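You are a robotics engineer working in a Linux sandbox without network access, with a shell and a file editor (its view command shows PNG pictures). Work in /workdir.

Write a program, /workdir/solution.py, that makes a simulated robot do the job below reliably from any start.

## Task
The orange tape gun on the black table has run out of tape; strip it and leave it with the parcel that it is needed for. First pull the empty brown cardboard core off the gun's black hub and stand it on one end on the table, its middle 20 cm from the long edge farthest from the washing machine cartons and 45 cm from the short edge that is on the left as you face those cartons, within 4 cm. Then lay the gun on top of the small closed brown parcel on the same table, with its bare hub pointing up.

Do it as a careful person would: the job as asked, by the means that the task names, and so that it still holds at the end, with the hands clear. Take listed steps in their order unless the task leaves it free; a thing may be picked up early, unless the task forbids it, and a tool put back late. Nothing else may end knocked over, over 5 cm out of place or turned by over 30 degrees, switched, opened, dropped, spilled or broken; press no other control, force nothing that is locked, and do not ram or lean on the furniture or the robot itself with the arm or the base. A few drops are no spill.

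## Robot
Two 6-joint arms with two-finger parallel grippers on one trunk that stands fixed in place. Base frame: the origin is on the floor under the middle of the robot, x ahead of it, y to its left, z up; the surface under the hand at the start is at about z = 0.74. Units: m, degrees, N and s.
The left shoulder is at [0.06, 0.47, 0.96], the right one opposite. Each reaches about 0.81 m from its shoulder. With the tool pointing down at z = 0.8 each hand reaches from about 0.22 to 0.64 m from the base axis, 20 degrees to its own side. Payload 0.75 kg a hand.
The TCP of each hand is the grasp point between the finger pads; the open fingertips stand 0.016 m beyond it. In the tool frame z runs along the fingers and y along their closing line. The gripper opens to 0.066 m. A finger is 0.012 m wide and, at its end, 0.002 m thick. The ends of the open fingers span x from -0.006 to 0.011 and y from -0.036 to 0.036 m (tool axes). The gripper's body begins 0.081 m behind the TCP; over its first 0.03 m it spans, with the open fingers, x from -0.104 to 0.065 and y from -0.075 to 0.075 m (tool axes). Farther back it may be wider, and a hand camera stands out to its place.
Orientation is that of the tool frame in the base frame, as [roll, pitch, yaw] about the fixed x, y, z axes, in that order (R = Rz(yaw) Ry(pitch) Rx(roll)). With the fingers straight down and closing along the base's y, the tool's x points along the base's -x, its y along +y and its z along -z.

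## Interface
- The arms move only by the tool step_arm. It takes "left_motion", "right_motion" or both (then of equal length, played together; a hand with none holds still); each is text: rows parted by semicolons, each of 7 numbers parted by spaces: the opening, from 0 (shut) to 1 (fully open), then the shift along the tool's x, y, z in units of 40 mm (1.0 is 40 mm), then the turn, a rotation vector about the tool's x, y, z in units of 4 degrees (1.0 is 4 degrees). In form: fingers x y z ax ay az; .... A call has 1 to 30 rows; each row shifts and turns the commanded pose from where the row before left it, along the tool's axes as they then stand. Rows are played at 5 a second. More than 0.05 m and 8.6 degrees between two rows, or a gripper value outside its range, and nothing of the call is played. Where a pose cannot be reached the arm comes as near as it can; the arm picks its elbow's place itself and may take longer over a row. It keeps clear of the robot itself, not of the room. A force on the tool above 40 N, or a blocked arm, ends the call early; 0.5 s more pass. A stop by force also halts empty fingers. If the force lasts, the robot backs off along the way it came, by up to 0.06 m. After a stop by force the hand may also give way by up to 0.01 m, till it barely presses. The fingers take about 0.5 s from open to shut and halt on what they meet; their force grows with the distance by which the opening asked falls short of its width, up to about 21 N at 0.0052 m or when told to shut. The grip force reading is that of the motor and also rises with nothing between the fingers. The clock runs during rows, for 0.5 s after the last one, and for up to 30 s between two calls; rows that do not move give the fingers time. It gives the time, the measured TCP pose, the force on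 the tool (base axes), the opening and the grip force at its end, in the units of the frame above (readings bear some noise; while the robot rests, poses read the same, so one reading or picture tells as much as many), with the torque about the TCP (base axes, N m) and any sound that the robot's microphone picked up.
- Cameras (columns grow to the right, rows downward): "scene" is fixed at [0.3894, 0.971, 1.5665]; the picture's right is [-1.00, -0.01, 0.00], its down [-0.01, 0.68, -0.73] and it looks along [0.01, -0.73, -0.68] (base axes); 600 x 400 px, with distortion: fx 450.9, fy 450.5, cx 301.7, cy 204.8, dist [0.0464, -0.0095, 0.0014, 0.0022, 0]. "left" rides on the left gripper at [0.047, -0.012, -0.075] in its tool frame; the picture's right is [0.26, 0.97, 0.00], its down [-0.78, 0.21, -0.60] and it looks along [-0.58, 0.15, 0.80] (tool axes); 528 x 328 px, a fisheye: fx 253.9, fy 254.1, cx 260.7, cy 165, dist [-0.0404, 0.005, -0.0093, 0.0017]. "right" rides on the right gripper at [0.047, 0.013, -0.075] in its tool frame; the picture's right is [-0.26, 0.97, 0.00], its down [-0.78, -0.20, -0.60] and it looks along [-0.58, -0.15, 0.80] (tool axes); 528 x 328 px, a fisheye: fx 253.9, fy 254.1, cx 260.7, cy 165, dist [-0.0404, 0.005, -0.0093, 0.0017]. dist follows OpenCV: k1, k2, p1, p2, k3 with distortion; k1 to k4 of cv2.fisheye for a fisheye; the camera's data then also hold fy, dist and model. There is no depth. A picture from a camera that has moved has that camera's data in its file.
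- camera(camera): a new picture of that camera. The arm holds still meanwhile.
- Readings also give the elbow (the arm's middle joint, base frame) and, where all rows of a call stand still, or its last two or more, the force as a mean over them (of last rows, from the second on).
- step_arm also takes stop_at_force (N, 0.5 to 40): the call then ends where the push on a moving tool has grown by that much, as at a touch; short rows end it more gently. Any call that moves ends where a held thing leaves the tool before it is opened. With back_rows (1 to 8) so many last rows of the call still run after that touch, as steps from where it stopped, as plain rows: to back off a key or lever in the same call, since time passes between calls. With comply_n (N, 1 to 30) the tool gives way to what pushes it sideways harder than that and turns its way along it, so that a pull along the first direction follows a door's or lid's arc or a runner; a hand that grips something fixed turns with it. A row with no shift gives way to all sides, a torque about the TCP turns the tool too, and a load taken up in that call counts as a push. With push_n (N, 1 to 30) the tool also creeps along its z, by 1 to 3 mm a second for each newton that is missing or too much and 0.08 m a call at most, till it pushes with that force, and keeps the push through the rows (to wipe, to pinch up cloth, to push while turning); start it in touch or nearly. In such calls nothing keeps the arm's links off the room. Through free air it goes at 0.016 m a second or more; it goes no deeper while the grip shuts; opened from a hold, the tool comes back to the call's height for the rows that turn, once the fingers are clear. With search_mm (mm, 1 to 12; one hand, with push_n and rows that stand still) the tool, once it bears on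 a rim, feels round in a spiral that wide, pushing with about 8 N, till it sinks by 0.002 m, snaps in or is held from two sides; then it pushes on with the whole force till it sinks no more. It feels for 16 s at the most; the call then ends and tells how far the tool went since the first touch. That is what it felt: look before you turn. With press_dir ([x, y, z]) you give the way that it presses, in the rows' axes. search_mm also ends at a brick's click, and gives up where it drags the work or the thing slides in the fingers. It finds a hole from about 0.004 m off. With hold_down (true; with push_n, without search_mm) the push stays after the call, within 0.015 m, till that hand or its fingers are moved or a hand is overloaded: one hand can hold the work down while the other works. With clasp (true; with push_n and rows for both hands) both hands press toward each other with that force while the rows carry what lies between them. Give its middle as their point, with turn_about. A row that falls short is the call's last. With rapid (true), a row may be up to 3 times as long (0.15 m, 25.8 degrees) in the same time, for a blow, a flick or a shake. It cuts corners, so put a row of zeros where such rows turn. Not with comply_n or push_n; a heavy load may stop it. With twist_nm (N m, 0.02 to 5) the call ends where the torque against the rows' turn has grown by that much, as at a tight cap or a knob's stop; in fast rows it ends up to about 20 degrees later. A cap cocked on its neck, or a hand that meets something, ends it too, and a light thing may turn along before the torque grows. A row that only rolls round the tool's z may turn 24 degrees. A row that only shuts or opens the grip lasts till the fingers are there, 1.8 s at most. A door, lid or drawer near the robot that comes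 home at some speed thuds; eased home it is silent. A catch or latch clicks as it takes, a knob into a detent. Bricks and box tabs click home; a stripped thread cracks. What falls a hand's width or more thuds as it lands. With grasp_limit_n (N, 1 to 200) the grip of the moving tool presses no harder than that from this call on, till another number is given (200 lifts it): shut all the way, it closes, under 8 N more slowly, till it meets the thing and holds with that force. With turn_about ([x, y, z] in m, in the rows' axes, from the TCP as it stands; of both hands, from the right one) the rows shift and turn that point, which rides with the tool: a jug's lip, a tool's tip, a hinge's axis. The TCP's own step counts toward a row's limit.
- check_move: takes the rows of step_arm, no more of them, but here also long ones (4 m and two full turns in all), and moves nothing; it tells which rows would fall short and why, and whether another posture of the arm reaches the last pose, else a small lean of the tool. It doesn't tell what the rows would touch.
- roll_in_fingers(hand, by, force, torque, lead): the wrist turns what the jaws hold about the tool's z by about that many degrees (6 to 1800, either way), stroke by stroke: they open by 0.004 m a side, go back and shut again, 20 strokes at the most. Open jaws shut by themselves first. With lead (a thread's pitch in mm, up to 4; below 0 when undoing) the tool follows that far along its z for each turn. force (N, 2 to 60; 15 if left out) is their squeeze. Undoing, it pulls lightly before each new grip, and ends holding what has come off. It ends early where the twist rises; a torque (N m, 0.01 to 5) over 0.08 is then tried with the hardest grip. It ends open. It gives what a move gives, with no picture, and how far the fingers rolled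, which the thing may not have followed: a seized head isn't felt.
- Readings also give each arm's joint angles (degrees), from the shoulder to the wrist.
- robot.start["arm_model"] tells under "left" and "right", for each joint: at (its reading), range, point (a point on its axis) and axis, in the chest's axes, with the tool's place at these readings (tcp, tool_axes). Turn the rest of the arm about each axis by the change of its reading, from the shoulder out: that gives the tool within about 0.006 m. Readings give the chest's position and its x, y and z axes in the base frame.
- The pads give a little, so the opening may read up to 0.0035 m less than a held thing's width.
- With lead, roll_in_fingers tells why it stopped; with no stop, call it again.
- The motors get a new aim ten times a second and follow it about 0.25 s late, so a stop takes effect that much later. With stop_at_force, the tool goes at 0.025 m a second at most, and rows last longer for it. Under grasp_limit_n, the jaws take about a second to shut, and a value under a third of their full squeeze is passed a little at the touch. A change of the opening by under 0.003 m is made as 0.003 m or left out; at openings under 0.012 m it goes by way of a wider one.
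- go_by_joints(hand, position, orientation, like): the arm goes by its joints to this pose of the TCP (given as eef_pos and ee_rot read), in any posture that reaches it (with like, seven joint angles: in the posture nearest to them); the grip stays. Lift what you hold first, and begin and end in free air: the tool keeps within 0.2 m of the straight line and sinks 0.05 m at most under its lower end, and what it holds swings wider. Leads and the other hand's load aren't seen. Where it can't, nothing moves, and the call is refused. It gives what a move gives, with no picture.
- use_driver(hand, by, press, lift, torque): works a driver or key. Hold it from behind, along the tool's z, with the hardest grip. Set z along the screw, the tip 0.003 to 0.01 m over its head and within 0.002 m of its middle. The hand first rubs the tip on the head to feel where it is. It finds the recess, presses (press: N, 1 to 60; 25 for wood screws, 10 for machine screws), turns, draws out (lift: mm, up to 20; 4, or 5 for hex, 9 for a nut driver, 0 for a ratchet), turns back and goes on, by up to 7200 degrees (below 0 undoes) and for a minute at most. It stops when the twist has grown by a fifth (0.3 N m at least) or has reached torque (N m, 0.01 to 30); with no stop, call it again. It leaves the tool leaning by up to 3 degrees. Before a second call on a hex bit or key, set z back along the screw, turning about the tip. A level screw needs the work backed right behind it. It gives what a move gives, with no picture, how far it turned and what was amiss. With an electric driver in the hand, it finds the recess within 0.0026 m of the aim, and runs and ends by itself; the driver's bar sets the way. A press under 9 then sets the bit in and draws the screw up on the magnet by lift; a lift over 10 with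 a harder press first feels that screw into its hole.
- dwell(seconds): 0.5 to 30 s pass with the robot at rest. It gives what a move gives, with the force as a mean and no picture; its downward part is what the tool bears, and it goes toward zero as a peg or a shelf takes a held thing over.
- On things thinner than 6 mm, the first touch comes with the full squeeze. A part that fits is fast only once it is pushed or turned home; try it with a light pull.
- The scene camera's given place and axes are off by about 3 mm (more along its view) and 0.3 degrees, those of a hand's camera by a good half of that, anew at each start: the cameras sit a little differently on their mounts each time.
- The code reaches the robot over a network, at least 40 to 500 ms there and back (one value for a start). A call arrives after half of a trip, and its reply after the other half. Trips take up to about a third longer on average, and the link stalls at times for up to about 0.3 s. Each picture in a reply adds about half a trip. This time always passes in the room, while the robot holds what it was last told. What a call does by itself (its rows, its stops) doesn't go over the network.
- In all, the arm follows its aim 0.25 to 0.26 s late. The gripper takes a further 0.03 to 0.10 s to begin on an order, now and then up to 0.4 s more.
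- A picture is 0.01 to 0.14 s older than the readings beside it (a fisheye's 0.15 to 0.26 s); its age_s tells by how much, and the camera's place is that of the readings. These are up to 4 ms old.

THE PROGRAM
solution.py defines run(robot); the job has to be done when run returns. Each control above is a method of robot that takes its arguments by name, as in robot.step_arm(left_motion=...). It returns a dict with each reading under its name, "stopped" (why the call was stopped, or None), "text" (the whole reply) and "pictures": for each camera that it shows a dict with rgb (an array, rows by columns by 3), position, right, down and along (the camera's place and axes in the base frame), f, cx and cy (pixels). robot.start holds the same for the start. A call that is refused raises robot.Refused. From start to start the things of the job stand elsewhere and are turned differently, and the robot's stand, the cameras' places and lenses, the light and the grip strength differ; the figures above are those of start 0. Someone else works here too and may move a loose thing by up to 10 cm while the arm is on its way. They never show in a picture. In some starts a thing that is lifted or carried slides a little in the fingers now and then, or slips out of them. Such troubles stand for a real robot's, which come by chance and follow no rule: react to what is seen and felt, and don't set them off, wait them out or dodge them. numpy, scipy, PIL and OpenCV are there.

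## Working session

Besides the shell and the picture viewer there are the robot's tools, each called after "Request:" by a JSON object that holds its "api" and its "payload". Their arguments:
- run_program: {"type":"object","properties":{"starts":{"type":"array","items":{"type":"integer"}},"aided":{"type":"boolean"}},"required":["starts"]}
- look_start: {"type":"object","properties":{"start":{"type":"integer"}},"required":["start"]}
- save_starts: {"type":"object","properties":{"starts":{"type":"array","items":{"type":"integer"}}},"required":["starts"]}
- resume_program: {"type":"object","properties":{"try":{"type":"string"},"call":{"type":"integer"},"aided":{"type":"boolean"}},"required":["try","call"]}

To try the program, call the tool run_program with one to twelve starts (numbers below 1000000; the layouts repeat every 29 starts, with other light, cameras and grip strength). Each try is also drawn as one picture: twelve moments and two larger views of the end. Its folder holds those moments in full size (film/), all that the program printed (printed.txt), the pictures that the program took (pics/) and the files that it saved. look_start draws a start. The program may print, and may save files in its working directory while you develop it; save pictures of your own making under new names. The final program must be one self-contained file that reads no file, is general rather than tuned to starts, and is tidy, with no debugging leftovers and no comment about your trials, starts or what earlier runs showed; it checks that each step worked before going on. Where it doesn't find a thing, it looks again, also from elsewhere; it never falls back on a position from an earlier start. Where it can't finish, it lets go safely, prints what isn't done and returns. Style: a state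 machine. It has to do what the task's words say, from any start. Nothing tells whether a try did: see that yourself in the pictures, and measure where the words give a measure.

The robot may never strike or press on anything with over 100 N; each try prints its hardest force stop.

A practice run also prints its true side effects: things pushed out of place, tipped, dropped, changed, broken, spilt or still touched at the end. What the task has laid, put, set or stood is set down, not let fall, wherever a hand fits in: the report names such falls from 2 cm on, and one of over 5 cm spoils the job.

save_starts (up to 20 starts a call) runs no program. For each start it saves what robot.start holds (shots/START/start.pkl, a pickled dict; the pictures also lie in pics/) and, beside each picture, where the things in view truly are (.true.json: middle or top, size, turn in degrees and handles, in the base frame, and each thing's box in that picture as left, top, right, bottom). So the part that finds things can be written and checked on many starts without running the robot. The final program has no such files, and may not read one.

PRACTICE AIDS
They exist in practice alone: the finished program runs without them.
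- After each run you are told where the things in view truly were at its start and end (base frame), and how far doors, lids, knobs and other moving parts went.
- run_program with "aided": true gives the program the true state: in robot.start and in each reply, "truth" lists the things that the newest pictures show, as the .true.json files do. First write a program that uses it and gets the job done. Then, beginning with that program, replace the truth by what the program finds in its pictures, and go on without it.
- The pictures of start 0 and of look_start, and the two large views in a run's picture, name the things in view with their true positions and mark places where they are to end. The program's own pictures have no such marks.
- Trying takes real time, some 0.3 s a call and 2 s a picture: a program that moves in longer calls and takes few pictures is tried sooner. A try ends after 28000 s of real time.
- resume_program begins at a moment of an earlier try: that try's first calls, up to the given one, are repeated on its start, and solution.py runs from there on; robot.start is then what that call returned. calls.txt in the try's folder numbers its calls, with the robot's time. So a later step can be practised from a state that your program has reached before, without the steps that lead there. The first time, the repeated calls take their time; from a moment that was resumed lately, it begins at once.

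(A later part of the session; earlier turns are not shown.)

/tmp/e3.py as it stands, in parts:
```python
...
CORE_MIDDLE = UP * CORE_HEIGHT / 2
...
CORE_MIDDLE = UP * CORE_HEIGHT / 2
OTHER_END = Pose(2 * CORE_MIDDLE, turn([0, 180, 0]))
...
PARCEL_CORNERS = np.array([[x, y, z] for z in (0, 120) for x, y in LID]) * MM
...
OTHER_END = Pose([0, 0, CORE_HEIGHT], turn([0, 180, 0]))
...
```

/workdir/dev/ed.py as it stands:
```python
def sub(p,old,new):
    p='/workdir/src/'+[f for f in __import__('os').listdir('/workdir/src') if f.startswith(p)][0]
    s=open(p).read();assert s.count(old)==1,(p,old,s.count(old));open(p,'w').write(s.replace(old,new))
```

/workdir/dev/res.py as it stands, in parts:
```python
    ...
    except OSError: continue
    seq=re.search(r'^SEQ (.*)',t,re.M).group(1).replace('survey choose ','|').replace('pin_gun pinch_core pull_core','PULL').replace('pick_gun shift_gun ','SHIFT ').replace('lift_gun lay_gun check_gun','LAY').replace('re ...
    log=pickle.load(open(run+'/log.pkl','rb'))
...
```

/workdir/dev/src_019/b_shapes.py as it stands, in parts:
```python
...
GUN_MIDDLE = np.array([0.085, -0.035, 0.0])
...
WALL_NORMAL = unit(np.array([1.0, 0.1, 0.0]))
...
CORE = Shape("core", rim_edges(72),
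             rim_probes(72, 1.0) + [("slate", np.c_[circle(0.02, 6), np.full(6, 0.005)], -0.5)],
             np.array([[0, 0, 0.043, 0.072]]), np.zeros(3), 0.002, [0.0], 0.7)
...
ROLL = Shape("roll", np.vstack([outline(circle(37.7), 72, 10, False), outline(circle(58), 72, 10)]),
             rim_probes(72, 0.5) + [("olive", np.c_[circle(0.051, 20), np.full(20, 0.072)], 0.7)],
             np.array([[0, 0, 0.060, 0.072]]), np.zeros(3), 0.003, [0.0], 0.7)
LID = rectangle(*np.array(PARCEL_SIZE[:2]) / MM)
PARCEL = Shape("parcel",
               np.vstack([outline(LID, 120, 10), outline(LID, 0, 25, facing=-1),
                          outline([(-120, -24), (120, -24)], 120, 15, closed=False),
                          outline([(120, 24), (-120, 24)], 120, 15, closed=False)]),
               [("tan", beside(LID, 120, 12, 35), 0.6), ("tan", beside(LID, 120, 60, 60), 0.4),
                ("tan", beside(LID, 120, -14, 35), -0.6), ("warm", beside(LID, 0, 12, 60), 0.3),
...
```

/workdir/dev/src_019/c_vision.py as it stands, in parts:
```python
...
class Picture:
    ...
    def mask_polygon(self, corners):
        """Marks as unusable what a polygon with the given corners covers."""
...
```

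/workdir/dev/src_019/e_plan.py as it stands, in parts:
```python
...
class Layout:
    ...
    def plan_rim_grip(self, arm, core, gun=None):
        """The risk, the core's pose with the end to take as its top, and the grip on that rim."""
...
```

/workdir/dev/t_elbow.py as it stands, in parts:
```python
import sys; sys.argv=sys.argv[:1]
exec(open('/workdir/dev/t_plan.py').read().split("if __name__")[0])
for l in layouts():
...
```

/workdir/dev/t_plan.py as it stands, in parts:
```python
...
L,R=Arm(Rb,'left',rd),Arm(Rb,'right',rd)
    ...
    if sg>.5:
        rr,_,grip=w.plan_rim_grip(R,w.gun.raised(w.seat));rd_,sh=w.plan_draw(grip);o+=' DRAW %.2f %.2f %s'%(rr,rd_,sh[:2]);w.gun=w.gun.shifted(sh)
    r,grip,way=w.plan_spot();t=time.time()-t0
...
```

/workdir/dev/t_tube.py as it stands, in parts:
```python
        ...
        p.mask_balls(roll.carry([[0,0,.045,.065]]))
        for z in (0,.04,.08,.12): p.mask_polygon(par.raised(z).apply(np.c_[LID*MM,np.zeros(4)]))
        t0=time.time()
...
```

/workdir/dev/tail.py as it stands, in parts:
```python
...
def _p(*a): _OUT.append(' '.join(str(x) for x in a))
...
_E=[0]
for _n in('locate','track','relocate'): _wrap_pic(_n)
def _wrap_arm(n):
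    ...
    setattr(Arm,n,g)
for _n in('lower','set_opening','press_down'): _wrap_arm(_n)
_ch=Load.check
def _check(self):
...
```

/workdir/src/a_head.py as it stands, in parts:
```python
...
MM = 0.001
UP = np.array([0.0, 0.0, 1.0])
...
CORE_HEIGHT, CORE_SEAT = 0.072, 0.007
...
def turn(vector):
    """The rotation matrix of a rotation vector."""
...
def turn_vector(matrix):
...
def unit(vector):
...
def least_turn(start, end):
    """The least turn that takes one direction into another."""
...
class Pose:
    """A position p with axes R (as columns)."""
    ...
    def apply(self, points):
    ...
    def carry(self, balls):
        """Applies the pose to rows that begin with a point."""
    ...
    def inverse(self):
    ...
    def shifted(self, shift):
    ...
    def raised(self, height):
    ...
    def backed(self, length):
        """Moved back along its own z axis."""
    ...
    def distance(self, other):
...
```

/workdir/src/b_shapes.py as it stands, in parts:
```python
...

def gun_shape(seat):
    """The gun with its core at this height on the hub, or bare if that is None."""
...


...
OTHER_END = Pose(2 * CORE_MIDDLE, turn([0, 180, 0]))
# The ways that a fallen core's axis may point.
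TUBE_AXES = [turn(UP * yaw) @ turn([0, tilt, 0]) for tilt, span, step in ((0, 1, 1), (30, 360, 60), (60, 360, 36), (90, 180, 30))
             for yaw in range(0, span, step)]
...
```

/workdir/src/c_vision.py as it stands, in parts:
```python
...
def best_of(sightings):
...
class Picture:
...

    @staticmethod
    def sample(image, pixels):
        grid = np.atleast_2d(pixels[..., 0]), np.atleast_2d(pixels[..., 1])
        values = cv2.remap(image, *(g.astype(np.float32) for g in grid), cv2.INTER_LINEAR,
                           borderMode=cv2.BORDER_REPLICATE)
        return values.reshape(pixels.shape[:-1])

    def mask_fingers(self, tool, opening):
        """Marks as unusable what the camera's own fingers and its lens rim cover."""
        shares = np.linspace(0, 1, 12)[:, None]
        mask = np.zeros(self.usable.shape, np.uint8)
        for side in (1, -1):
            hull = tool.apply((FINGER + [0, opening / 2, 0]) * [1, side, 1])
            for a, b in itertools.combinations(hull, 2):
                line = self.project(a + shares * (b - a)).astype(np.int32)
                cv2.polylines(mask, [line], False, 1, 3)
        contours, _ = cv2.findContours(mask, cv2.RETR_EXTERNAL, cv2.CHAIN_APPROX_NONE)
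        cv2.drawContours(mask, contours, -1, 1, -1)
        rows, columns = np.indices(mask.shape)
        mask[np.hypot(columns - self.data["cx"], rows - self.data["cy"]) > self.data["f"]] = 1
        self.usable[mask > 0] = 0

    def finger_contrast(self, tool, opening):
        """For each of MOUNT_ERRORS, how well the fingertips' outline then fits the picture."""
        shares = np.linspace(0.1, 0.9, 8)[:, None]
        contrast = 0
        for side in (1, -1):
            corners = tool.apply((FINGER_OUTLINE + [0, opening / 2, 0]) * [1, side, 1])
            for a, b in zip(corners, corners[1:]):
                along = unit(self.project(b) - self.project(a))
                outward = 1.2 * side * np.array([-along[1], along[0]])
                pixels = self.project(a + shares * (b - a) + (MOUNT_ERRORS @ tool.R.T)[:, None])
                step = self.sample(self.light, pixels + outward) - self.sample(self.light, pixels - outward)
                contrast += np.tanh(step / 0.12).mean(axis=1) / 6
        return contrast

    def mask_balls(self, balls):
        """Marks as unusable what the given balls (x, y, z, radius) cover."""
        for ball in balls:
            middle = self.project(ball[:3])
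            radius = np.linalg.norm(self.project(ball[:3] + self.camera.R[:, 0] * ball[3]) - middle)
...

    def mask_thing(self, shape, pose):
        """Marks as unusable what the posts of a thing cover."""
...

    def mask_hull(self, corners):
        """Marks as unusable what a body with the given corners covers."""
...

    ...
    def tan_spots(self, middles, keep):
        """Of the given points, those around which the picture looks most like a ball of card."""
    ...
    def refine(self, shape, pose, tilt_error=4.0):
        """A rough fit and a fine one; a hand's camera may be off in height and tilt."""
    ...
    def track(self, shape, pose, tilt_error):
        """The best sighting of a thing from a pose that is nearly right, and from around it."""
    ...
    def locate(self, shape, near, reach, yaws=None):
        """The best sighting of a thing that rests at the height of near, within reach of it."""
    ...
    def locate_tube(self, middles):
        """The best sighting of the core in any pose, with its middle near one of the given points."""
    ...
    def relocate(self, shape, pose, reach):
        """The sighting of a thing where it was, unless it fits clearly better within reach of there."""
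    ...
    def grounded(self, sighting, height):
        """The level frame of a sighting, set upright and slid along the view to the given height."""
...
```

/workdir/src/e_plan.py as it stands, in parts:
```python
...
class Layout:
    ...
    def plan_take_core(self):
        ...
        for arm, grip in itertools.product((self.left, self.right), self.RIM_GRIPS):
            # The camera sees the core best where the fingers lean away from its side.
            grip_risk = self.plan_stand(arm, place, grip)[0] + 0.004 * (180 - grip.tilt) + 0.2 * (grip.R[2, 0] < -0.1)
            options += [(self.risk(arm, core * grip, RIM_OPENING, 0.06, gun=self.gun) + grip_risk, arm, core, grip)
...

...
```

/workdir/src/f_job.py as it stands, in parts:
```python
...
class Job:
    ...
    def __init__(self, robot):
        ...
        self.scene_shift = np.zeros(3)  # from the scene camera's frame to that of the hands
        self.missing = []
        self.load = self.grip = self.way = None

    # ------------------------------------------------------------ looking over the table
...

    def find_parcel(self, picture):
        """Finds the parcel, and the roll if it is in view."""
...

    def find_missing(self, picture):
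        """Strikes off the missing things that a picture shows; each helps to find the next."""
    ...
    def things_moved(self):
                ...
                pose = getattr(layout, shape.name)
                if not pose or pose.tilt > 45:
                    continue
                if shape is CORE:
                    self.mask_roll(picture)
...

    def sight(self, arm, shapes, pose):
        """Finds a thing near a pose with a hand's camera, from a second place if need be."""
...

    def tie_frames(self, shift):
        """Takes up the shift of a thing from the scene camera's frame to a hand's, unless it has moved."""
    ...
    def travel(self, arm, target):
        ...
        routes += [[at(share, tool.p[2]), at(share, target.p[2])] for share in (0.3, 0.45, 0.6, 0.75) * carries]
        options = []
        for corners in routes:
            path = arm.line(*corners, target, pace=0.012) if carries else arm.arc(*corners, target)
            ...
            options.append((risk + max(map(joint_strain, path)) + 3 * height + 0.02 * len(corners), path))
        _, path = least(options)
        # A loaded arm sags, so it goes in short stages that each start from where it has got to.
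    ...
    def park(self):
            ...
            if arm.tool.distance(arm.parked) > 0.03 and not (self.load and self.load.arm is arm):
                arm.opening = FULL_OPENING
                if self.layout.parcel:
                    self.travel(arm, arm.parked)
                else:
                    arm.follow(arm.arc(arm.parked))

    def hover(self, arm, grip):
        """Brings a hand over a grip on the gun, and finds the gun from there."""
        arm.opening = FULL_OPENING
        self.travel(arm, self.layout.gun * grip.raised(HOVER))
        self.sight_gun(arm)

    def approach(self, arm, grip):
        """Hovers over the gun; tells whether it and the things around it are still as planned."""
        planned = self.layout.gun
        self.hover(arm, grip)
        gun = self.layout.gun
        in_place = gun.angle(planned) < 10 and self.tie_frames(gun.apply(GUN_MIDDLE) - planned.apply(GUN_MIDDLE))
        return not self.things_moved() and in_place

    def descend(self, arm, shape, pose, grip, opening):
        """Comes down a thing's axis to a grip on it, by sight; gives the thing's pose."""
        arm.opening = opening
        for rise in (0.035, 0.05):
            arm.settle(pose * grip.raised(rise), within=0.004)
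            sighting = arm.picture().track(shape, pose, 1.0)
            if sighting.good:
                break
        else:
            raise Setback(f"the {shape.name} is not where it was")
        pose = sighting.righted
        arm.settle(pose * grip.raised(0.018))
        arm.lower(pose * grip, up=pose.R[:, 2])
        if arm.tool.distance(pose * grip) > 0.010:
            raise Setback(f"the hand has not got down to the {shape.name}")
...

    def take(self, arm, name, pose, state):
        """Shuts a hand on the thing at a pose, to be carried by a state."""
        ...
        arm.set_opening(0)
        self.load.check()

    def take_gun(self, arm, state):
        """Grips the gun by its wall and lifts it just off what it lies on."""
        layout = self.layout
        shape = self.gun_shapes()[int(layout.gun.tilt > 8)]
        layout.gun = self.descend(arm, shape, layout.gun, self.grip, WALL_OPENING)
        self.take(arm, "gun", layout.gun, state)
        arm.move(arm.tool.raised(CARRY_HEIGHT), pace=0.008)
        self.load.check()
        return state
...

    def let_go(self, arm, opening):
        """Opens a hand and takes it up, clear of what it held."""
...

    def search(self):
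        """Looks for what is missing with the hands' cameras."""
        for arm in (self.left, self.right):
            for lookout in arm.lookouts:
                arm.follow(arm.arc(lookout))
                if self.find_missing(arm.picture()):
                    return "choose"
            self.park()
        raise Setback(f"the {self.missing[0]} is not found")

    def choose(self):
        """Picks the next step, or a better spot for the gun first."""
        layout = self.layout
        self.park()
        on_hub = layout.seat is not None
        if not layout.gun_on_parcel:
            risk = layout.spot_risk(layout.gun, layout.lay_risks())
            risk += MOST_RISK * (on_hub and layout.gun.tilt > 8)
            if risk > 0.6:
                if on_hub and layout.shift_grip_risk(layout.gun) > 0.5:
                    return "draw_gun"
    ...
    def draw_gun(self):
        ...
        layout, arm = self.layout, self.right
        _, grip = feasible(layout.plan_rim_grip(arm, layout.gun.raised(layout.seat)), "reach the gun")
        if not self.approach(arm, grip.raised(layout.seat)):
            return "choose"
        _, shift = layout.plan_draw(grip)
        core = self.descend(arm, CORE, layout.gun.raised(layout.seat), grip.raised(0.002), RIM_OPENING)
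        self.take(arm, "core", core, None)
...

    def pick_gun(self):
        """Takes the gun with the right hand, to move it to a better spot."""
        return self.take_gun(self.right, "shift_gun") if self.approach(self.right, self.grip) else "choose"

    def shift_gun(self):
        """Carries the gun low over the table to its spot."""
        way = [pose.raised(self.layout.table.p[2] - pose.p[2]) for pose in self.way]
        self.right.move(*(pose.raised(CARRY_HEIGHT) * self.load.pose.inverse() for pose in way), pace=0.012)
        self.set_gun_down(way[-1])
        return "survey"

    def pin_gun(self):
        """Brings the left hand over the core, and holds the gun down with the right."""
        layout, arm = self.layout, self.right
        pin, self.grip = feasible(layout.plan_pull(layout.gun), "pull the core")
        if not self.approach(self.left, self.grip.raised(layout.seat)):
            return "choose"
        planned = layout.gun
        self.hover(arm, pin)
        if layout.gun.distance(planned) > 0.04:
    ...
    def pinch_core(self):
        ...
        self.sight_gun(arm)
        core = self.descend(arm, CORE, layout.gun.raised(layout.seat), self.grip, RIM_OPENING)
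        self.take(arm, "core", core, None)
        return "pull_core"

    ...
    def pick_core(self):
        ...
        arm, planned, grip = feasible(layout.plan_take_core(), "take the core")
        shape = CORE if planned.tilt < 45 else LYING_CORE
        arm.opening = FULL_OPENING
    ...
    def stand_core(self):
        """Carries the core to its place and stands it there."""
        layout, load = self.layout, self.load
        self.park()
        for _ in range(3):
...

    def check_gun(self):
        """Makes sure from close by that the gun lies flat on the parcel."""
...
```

```bash
cd /workdir; cat > /tmp/e4.py <<'EOF'
exec(open('dev/ed.py').read())
sub('e','''            # The camera sees the core best where the fingers lean away from its side.
''','''            # With the hand's camera leaning over the core, only the core's rim is in view.
''')
s=open('src/f_job.py').read()
def between(a,b,new):
    global s
    i=s.index(a);j=s.index(b,i);s=s[:i]+new+s[j:]
between('    def find_parcel(','    def find_missing(','''    def find_roll(self, picture):
        roll = self.on_table(picture, [ROLL])
        if roll.good:
            self.layout.roll = picture.grounded(roll, self.layout.table.p[2])

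    def find_parcel(self, picture):
        layout = self.layout
        self.find_roll(picture)
        parcel = layout.parcel and picture.relocate(PARCEL, layout.parcel, 0.15)
        if not (parcel and parcel.good):
            parcel = self.on_table(picture, [PARCEL])
        if parcel.good:
            layout.parcel = picture.grounded(parcel, layout.table.p[2])
        return parcel.good

    def find_gun(self, picture):
        layout, shapes = self.layout, self.gun_shapes()
        above = best_of(picture.locate(shape, layout.lid.p, 0.14) for shape in shapes)
        picture.mask_hull(layout.parcel.apply(PARCEL_CORNERS[4:]))
        gun = best_of([above, self.on_table(picture, shapes)])
        if gun.good:
            layout.gun = picture.grounded(gun, (layout.lid if gun is above else layout.table).p[2])
            layout.gun_laid &= gun is above and layout.inset(layout.gun.apply(GUN_MIDDLE)) > 0.02
        return gun.good

    def find_core(self, picture):
        """Finds a core that has been pulled at. Of one that has fallen, the scene camera gives a hint."""
        layout = self.layout
        if layout.seat is not None:
            return True
        if not layout.roll:
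            self.find_roll(picture)
        self.mask_roll(picture)
        if layout.core_stands and not picture.fisheye:
            sighting = picture.relocate(CORE, layout.core, 0.12)
            if sighting.good:
                self.update_core(sighting.pose)
                return True
        picture.mask_hull(layout.parcel.apply(PARCEL_CORNERS))
        middles = layout.table.apply(FALL_SPOTS)
        self.hint = picture.tan_spots(middles, 1)[0][0]
        sighting = picture.fisheye and picture.locate_tube(middles)
        if not (sighting and sighting.good):
            return False
        core = end_up(sighting.pose)
        x, y, z = core.p - layout.gun.p
        if core.tilt < 15 and math.hypot(x, y) < 0.04 and 0 < z + 0.02 < PULL_HEIGHT:
            layout.seat, layout.core = max(z, CORE_SEAT), None
        elif core.tilt < 12 and core.p[2] < layout.table.p[2] + 0.025:
            self.update_core(picture.grounded(sighting._replace(pose=core), layout.table.p[2]))
        else:
            self.update_core(core)
        return True

    def mask_roll(self, picture):
        if self.layout.roll:
            picture.mask_thing(ROLL, self.layout.roll)

    def update_core(self, core):
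        layout = self.layout
        known, layout.core = layout.core, core
        layout.core_stood = (layout.core_stood and layout.core_stands
                             and core.distance(layout.goal) < 0.036 and core.distance(known) < 0.02)

''')
s=s.replace('''                if not pose or pose.tilt > 45:
                    continue
''','''                if not pose or (shape is CORE and not layout.core_stands):
                    continue
''')
between('    def sight(self','    def tie_frames(','''    @staticmethod
    def sight(arm, find):
        """What find makes out in a hand's picture, from a second place if need be."""
        sighting = find(arm.picture())
        if not sighting.good:
            arm.move(arm.tool * Pose([0.025, 0, -0.02]))
            sighting = find(arm.picture())
        if not sighting.good:
            raise Setback(f"the {sighting.shape.name} is not where it was")
        return sighting

    def sight_gun(self, arm):
        """Finds the gun from a hand, and from how it rests, how that hand truly leans."""
        layout, shapes = self.layout, self.gun_shapes()
        floor = layout.lid if layout.gun_on_parcel else layout.table
        middle = np.r_[layout.gun.apply(GUN_MIDDLE)[:2], floor.p[2]]

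        def find(picture):
            for reach, swing in ((0.035, 15), (0.12, 40)):
                yaws = layout.gun.yaw + np.arange(-swing, swing + 1, 5)
                sighting = best_of(picture.locate(shape, middle, reach, yaws) for shape in shapes)
                if sighting.good:
                    return sighting
            return picture.track(shapes[0], layout.gun, 4.0)

        gun = self.sight(arm, find).pose
        level = min((gun * shape.rest.inverse() for shape in shapes), key=lambda pose: pose.tilt)
        arm.lean = level.righting @ arm.lean
        layout.gun = gun.turned(level.righting, arm.tool.p)

    def sight_core(self, arm, pose):
        """Finds a core in any pose near the given one, whose top end and spin it keeps."""
        def find(picture):
            sighting = picture.track(TUBE, pose, 10.0)
            return sighting if sighting.good else picture.locate_tube(pose.apply(CORE_MIDDLE) + NEARBY_SPOTS)

        core = end_up(self.sight(arm, find).pose, pose.R[:, 2])
        return Pose(core.p, least_turn(pose.R[:, 2], core.R[:, 2]) @ pose.R)

    def core_slid(self):
        """Looks at the core in the hand, and tells whether it has turned in the fingers."""
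        load = self.load
        picture, tool = load.arm.picture(), load.arm.tool
        turned = (load.pose.turned(turn([0, angle, 0]), FINGERTIP) for angle in range(-45, 46, 15))
        sighting = best_of(picture.refine(TUBE, tool * pose, 10.0) for pose in turned)
        pose = tool.inverse() * sighting.pose
        swing = least_turn(load.pose.R[:, 2], pose.R[:, 2])
        if not sighting.good or np.linalg.norm(turn_vector(swing)) < 12:
            return False
        self.load = load._replace(pose=Pose(pose.p, swing @ load.pose.R))
        return True

''')
between('        options = []\n        for corners in routes:','        _, path = least(options)','''        paths = [arm.arc(*corners, target) for corners in routes]
        paths += [arm.line(*corners, target, pace=0.012) for corners in routes * carries]
        options = []
        for path, corners in zip(paths, routes * 2):
            tools = [arm.links(joints)[2] for joints in path]
            gaps = []
            for joints, pose in zip(path, tools):
                balls = np.vstack([arm.balls(joints)] + ([pose.carry(load.balls)] if carries else []))
                gaps.append(min(ball_gap(balls, other), layout.gap(balls, gun, core),
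                                3 * (layout.over_table(balls) - 0.005)))
            risk = np.mean([closeness(gap - 0.005) for gap in gaps]) + closeness(min(gaps))
            height = np.mean([pose.p[2] for pose in tools]) - top
            options.append((risk + max(map(joint_strain, path)) + 3 * height + 0.02 * len(corners), path))
''')
s=s.replace('self.travel(arm, self.layout.gun * grip.raised(HOVER))','self.travel(arm, self.layout.gun * grip.backed(HOVER))')
between('    def descend(','    def take(','''    def descend(self, arm, shape, pose, grip, opening):
        """Comes along the fingers to a grip on a thing, by sight; gives the thing's pose."""
        arm.opening = opening
        arm.settle(pose * grip.backed(0.035), within=0.004)
        sighting = self.sight(arm, lambda picture: picture.track(shape, pose, 4.0 if shape is TUBE else 1.0))
        pose = sighting.pose if shape is TUBE else sighting.righted
        tool = pose * grip
        arm.settle(tool.backed(0.022))
        arm.lower(tool, up=-tool.R[:, 2])
        if arm.tool.distance(tool) > 0.010:
            raise Setback(f"the hand has not got down to the {shape.name}")
        return pose

''')
between('    def take_gun(','    def let_go(','''    def take_gun(self, arm, state):
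        """Grips the gun by its wall."""
        layout = self.layout
        shape = self.gun_shapes()[int(layout.gun.tilt > 8)]
        layout.gun = self.descend(arm, shape, layout.gun, self.grip, WALL_OPENING)
        self.take(arm, "gun", layout.gun, state)

''')
between('    def search(self','    def choose(','''    def search(self):
        """Looks for what is missing with the hands' cameras."""
        if self.missing == ["core"]:
            _, arm, view = self.layout.plan_view(self.hint)
            self.travel(arm, view)
            if self.find_missing(arm.picture()):
                return "choose"
            self.park()
        for arm in (self.left, self.right):
            for lookout in arm.lookouts:
                arm.follow(arm.arc(lookout))
                if self.find_missing(arm.picture()):
                    return "choose"
            self.park()
        raise Setback(f"the {self.missing[0]} is not found")

''')
s=s.replace('''            risk += MOST_RISK * (on_hub and layout.gun.tilt > 8)
            if risk > 0.6:
''','''            if risk > 0.6 and (on_hub or layout.core_stands):
''')
s=s.replace('''        _, grip = feasible(layout.plan_rim_grip(arm, layout.gun.raised(layout.seat)), "reach the gun")
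''','''        grip = feasible(layout.plan_draw_grip(), "reach the gun")
''').replace('grip.raised(0.002), RIM_OPENING','grip, RIM_OPENING')
between('    def pick_gun(','    def pin_gun(','''    def pick_gun(self):
        """Takes the gun with the right hand, to move it to a better spot."""
        if not self.approach(self.right, self.grip):
            return "choose"
        self.take_gun(self.right, "shift_gun")
        return "shift_gun"

    def shift_gun(self):
        """Slides the gun over the table to its spot."""
        layout, arm = self.layout, self.right
        while self.way:
            spot = Pose([*self.way[0].p[:2], layout.gun.p[2]], self.way[0].R)
            arm.follow(arm.line(spot * self.load.pose.inverse(), pace=0.006))
            self.load.check()
            layout.gun, self.way = spot, self.way[1:]
        self.let_go(arm, WALL_OPENING)
        return "survey"

''')
between('        self.sight_gun(arm)\n        core = self.descend(arm, CORE','        return "pull_core"','''        self.sight_gun(arm)
        shape, core = CORE, layout.gun.raised(layout.seat)
        if layout.seat > CORE_SEAT:
            shape, core = TUBE, self.sight_core(arm, core)
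        core = self.descend(arm, shape, core, self.grip, RIM_OPENING)
        layout.seat = max(core.p[2] - layout.gun.p[2], CORE_SEAT)
        self.take(arm, "core", core, None)
''')
between('        shape = CORE if planned.tilt','        self.load.check()\n        return "stand_core"','''        arm.opening = FULL_OPENING
        self.travel(arm, planned * grip.backed(HOVER))
        core = self.sight_core(arm, planned)
        if self.things_moved() or core.distance(planned) > 0.035 or core.angle(planned) > 20:
            layout.core = end_up(core)
            return "choose"
        core = self.descend(arm, TUBE, core, grip, RIM_OPENING)
        self.take(arm, "core", core, "stand_core")
        layout.core = None
        # Between straight up and its own axis, a core comes clear of a hub that it hangs on.
        arm.move(arm.tool.shifted(0.035 * unit(UP + core.R[2, 2] * core.R[:, 2])), pace=0.008)
''')
between('        layout, load = self.layout, self.load\n        self.park()','    def check_gun(','''        layout, arm = self.layout, self.load.arm
        self.park()
        for _ in range(3):
            place = feasible(layout.plan_core_place(layout.gun), "stand the core")
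            tool = feasible(layout.plan_stand(arm, place, self.load.pose.inverse()), "stand the core")
            self.travel(arm, tool.raised(CARRY_HEIGHT))
            if not (self.things_moved() or self.core_slid()):
                break
        arm.settle(tool.raised(0.012), within=0.004)
        self.load.check()
        arm.put_down(tool)
        self.load.check()
        layout.core, layout.core_stood = Pose(place.p), True
        self.let_go(arm, 0.024)
        return "survey"

    def lift_gun(self):
        """Takes the bare gun with the left hand."""
        layout, arm = self.layout, self.left
        self.grip = feasible(layout.plan_lift(layout.gun, layout.core, layout.lay_risks()), "lift the gun")
        if not self.approach(arm, self.grip):
            return "choose"
        self.take_gun(arm, "lay_gun")
        arm.move(arm.tool.raised(CARRY_HEIGHT), pace=0.008)
        self.load.check()
        return "lay_gun"

    def lay_gun(self):
        """Carries the gun over the parcel and lays it down."""
        layout, arm, grip = self.layout, self.left, self.load.pose.inverse()
        for _ in range(3):
            _, gun = layout.plan_lay(grip)
            tool = gun.shifted(0.5 * STROKE * gun.R @ WALL_NORMAL) * grip
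            self.travel(arm, tool.raised(LAY_HEIGHT))
            if not self.things_moved():
                break
        self.load.check()
        arm.put_down(tool)
        layout.gun, self.load = gun, None
        return "flatten_gun"

    def flatten_gun(self):
        """Lets go of the gun with a stroke toward its hub, so that it does not tip onto its handle."""
        arm = self.left
        arm.set_opening(0.022)
        angle = math.degrees(STROKE / math.hypot(*(arm.tool.p - arm.shoulder)[:2]))
        arm.follow(arm.line(arm.tool.turned(turn(-angle * UP), arm.shoulder), pace=0.004))
        self.let_go(arm, WALL_OPENING)
        return "check_gun"

''')
s=s.replace('''        self.missing = []
''','''        self.missing = []
        self.hint = None  # where a fallen core seems to be
''')
open('src/f_job.py','w').write(s)
sub('b','''# The ways that a fallen core's axis may point.
''','''# Where a fallen core's middle may be, on the table or near a point, and the ways that its axis may point.
FALL_SPOTS = np.array(list(itertools.product(range(-380, 250, 10), range(-500, 560, 10), (42, 80, 110)))) * MM
NEARBY_SPOTS = np.array(list(itertools.product(range(-120, 121, 10), range(-120, 121, 10), (-20, 10)))) * MM
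''')
sub('b','''def gun_shape(seat):''','''def end_up(core, up=UP):
    """The core's pose with that end as its top which points up."""
    return core if core.R[:, 2] @ up >= 0 else core * OTHER_END


def gun_shape(seat):''')
EOF
python3 /tmp/e4.py; sed -i "s/for _n in('locate','track','relocate')/for _n in('locate','track','relocate','locate_tube')/; s/for _n in('lower','set_opening','press_down')/for _n in('lower','sink','set_opening','press_down')/" dev/tail.py
python3 - <<'EOF'
s=open('/workdir/dev/tail.py').read()
s=s.replace("_ch=Load.check","""_cs=Job.core_slid
def _core_slid(self):
    old=self.load.pose;f=best_of
    def b(x):
        r=f(x);p=self.load.arm.tool.inverse()*r.pose;_p('      inhand m%.2f s%.2f'%(r.match,r.seen),(p.p-old.p)*1000,turn_vector(least_turn(old.R[:,2],p.R[:,2])));return r
    globals()['best_of']=b
    try: return _cs(self)
    finally: globals()['best_of']=f
Job.core_slid=_core_slid
_ch=Load.check""")
open('/workdir/dev/tail.py','w').write(s)
s=open('/workdir/dev/t_plan.py').read()
s=s.replace("rr,_,grip=w.plan_rim_grip(R,w.gun.raised(w.seat))","rr,grip=w.plan_draw_grip()")
open('/workdir/dev/t_plan.py','w').write(s)
s=open('/workdir/dev/t_tube.py').read()
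s=s.replace("for z in (0,.04,.08,.12): p.mask_polygon(par.raised(z).apply(np.c_[LID*MM,np.zeros(4)]))","p.mask_hull(par.apply(PARCEL_CORNERS))")
open('/workdir/dev/t_tube.py','w').write(s)
EOF
sed -i "s/'lift_gun lay_gun check_gun'/'lift_gun lay_gun flatten_gun check_gun'/" dev/res.py; dev/build.sh; python3 dev/t_plan.py | tail -29 | cut -c1-220
```

```text
built
 0 now 35.09 sg 0.07 risk 0.66 spot [ 0.27 -0.06] -15 w 1 shift 0.16/15 core 0.01 stand 0.05 pull 0.22 (1,4) lift 0.15 lay 0.03/45 gap 45 t6.4
 1 now 34.32 sg 0.04 risk 0.37 spot [ 0.29 -0.02] 0 w 1 shift 0.10/30 core 0.00 stand 0.04 pull 0.06 (4,2) lift 0.08 lay 0.09/45 gap 67 t11.4
 2 now 34.02 sg 0.04 risk 0.30 spot [ 0.31 -0.02] 0 w 1 shift 0.09/30 core 0.00 stand 0.04 pull 0.07 (4,5) lift 0.06 lay 0.05/45 gap 84 t14.0
 3 now 16.45 sg 0.06 risk 0.33 spot [ 0.29 -0.04] 0 w 1 shift 0.12/30 core 0.02 stand 0.06 pull 0.09 (4,2) lift 0.04 lay 0.03/35 gap 59 t7.6
 4 now 33.47 sg 0.21 risk 0.42 spot [0.33 0.02] 0 w 1 shift 0.29/45 core 0.00 stand 0.04 pull 0.04 (4,2) lift 0.03 lay 0.03/35 gap 95 t16.0
 5 now 35.68 sg 0.21 risk 0.56 spot [0.33 0.02] 0 w 1 shift 0.29/45 core 0.00 stand 0.04 pull 0.04 (4,2) lift 0.05 lay 0.14/45 gap 90 t20.1
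 6 now 36.17 sg 0.02 risk 0.97 spot [ 0.27 -0.08] -15 w 1 shift 0.08/15 core 0.01 stand 0.04 pull 0.34 (1,4) lift 0.26 lay 0.13/45 gap 33 t3.7
 7 now 37.46 sg 0.07 risk 0.64 spot [ 0.31 -0.04] -15 w 1 shift 0.15/30 core 0.00 stand 0.03 pull 0.16 (1,4) lift 0.11 lay 0.16/52 gap 61 t7.6
 8 now 34.69 sg 0.07 risk 0.35 spot [ 0.27 -0.04] 15 w 1 shift 0.12/30 core 0.01 stand 0.05 pull 0.06 (4,2) lift 0.05 lay 0.03/25 gap 47 t11.2
 9 now 34.00 sg 0.11 risk 0.37 spot [ 0.29 -0.02] 0 w 1 shift 0.19/30 core 0.00 stand 0.05 pull 0.06 (4,2) lift 0.04 lay 0.03/35 gap 55 t11.1
10 now 36.17 sg 0.21 risk 0.73 spot [ 0.31 -0.04] 0 w 1 shift 0.34/45 core 0.00 stand 0.04 pull 0.10 (4,5) lift 0.10 lay 0.16/52 gap 87 t16.1
11 now 35.85 sg 0.02 risk 1.13 spot [ 0.25 -0.1 ] 15 w 1 shift 0.10/0 core 0.07 stand 0.04 pull 0.49 (4,2) lift 0.17 lay 0.03/35 gap 26 t4.8
12 now 35.90 sg 0.07 risk 0.56 spot [ 0.33 -0.04] 0 w 1 shift 0.12/30 core 0.00 stand 0.06 pull 0.14 (4,5) lift 0.12 lay 0.13/45 gap 56 t10.3
13 now 36.78 sg 99.00 DRAW 0.12 0.27 [-0.08  0.1 ] risk 3.14 spot [ 0.33 -0.04] -15 w 1 shift 2.52/45 core 0.01 stand 0.04 pull 0.25 (1,4) lift 0.12 lay 0.11/52 gap 35 t10.0
14 now 35.28 sg 0.21 risk 0.55 spot [0.33 0.  ] 0 w 1 shift 0.28/45 core 0.00 stand 0.04 pull 0.05 (4,5) lift 0.05 lay 0.14/45 gap 65 t13.6
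15 now 33.73 sg 0.04 risk 0.24 spot [0.31 0.  ] 0 w 1 shift 0.09/30 core 0.00 stand 0.04 pull 0.05 (4,2) lift 0.03 lay 0.03/35 gap 64 t8.8
16 now 35.41 sg 0.07 risk 0.47 spot [ 0.29 -0.04] 0 w 1 shift 0.12/30 core 0.00 stand 0.03 pull 0.09 (4,2) lift 0.08 lay 0.13/35 gap 67 t6.9
17 now 33.71 sg 0.21 risk 0.47 spot [0.33 0.  ] 0 w 1 shift 0.28/45 core 0.00 stand 0.04 pull 0.05 (4,5) lift 0.05 lay 0.04/45 gap 61 t9.1
18 now 38.49 sg 0.05 risk 0.98 spot [ 0.27 -0.08] -15 w 1 shift 0.12/15 core 0.00 stand 0.04 pull 0.34 (1,4) lift 0.24 lay 0.19/45 gap 44 t2.8
19 now 37.35 sg 0.27 risk 1.01 spot [ 0.29 -0.06] 0 w 1 shift 0.34/30 core 0.01 stand 0.04 pull 0.17 (4,2) lift 0.18 lay 0.22/35 gap 47 t4.7
20 now 36.77 sg 0.05 risk 0.70 spot [ 0.27 -0.06] 0 w 1 shift 0.10/15 core 0.01 stand 0.04 pull 0.13 (4,2) lift 0.18 lay 0.20/35 gap 47 t3.8
21 now 34.95 sg 0.02 risk 0.53 spot [ 0.27 -0.08] 30 w 1 shift 0.08/15 core 0.02 stand 0.05 pull 0.23 (4,2) lift 0.09 lay 0.02/25 gap 47 t4.8
22 now 35.68 sg 0.02 risk 0.66 spot [ 0.27 -0.08] 0 w 1 shift 0.06/15 core 0.01 stand 0.07 pull 0.28 (4,3) lift 0.14 lay 0.11/35 gap 47 t3.3
23 now 36.51 sg 0.02 risk 1.04 spot [ 0.25 -0.08] -15 w 1 shift 0.08/0 core 0.01 stand 0.03 pull 0.41 (1,2) lift 0.13 lay 0.15/45 gap 25 t2.5
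24 now 34.80 sg 3.32 DRAW 0.12 0.16 [-0.13  0.07] risk 0.37 spot [0.33 0.  ] 0 w 1 shift 0.14/45 core 0.00 stand 0.03 pull 0.05 (4,5) lift 0.05 lay 0.11/45 gap 87 t10.7
25 now 34.52 sg 0.04 risk 0.34 spot [ 0.31 -0.02] 0 w 1 shift 0.09/30 core 0.00 stand 0.04 pull 0.07 (4,5) lift 0.06 lay 0.10/45 gap 78 t12.1
26 now 34.27 sg 3.32 DRAW 0.12 0.16 [-0.13  0.07] risk 0.27 spot [0.33 0.02] 0 w 1 shift 0.15/45 core 0.00 stand 0.04 pull 0.04 (4,2) lift 0.03 lay 0.05/35 gap 87 t14.6
27 now 35.11 sg 0.02 risk 0.55 spot [ 0.27 -0.08] 30 w 1 shift 0.08/15 core 0.02 stand 0.03 pull 0.23 (4,2) lift 0.09 lay 0.04/25 gap 47 t6.6
28 now 34.06 sg 0.11 risk 0.34 spot [0.33 0.  ] 0 w 1 shift 0.18/45 core 0.00 stand 0.05 pull 0.05 (4,5) lift 0.04 lay 0.03/35 gap 66 t11.2
```

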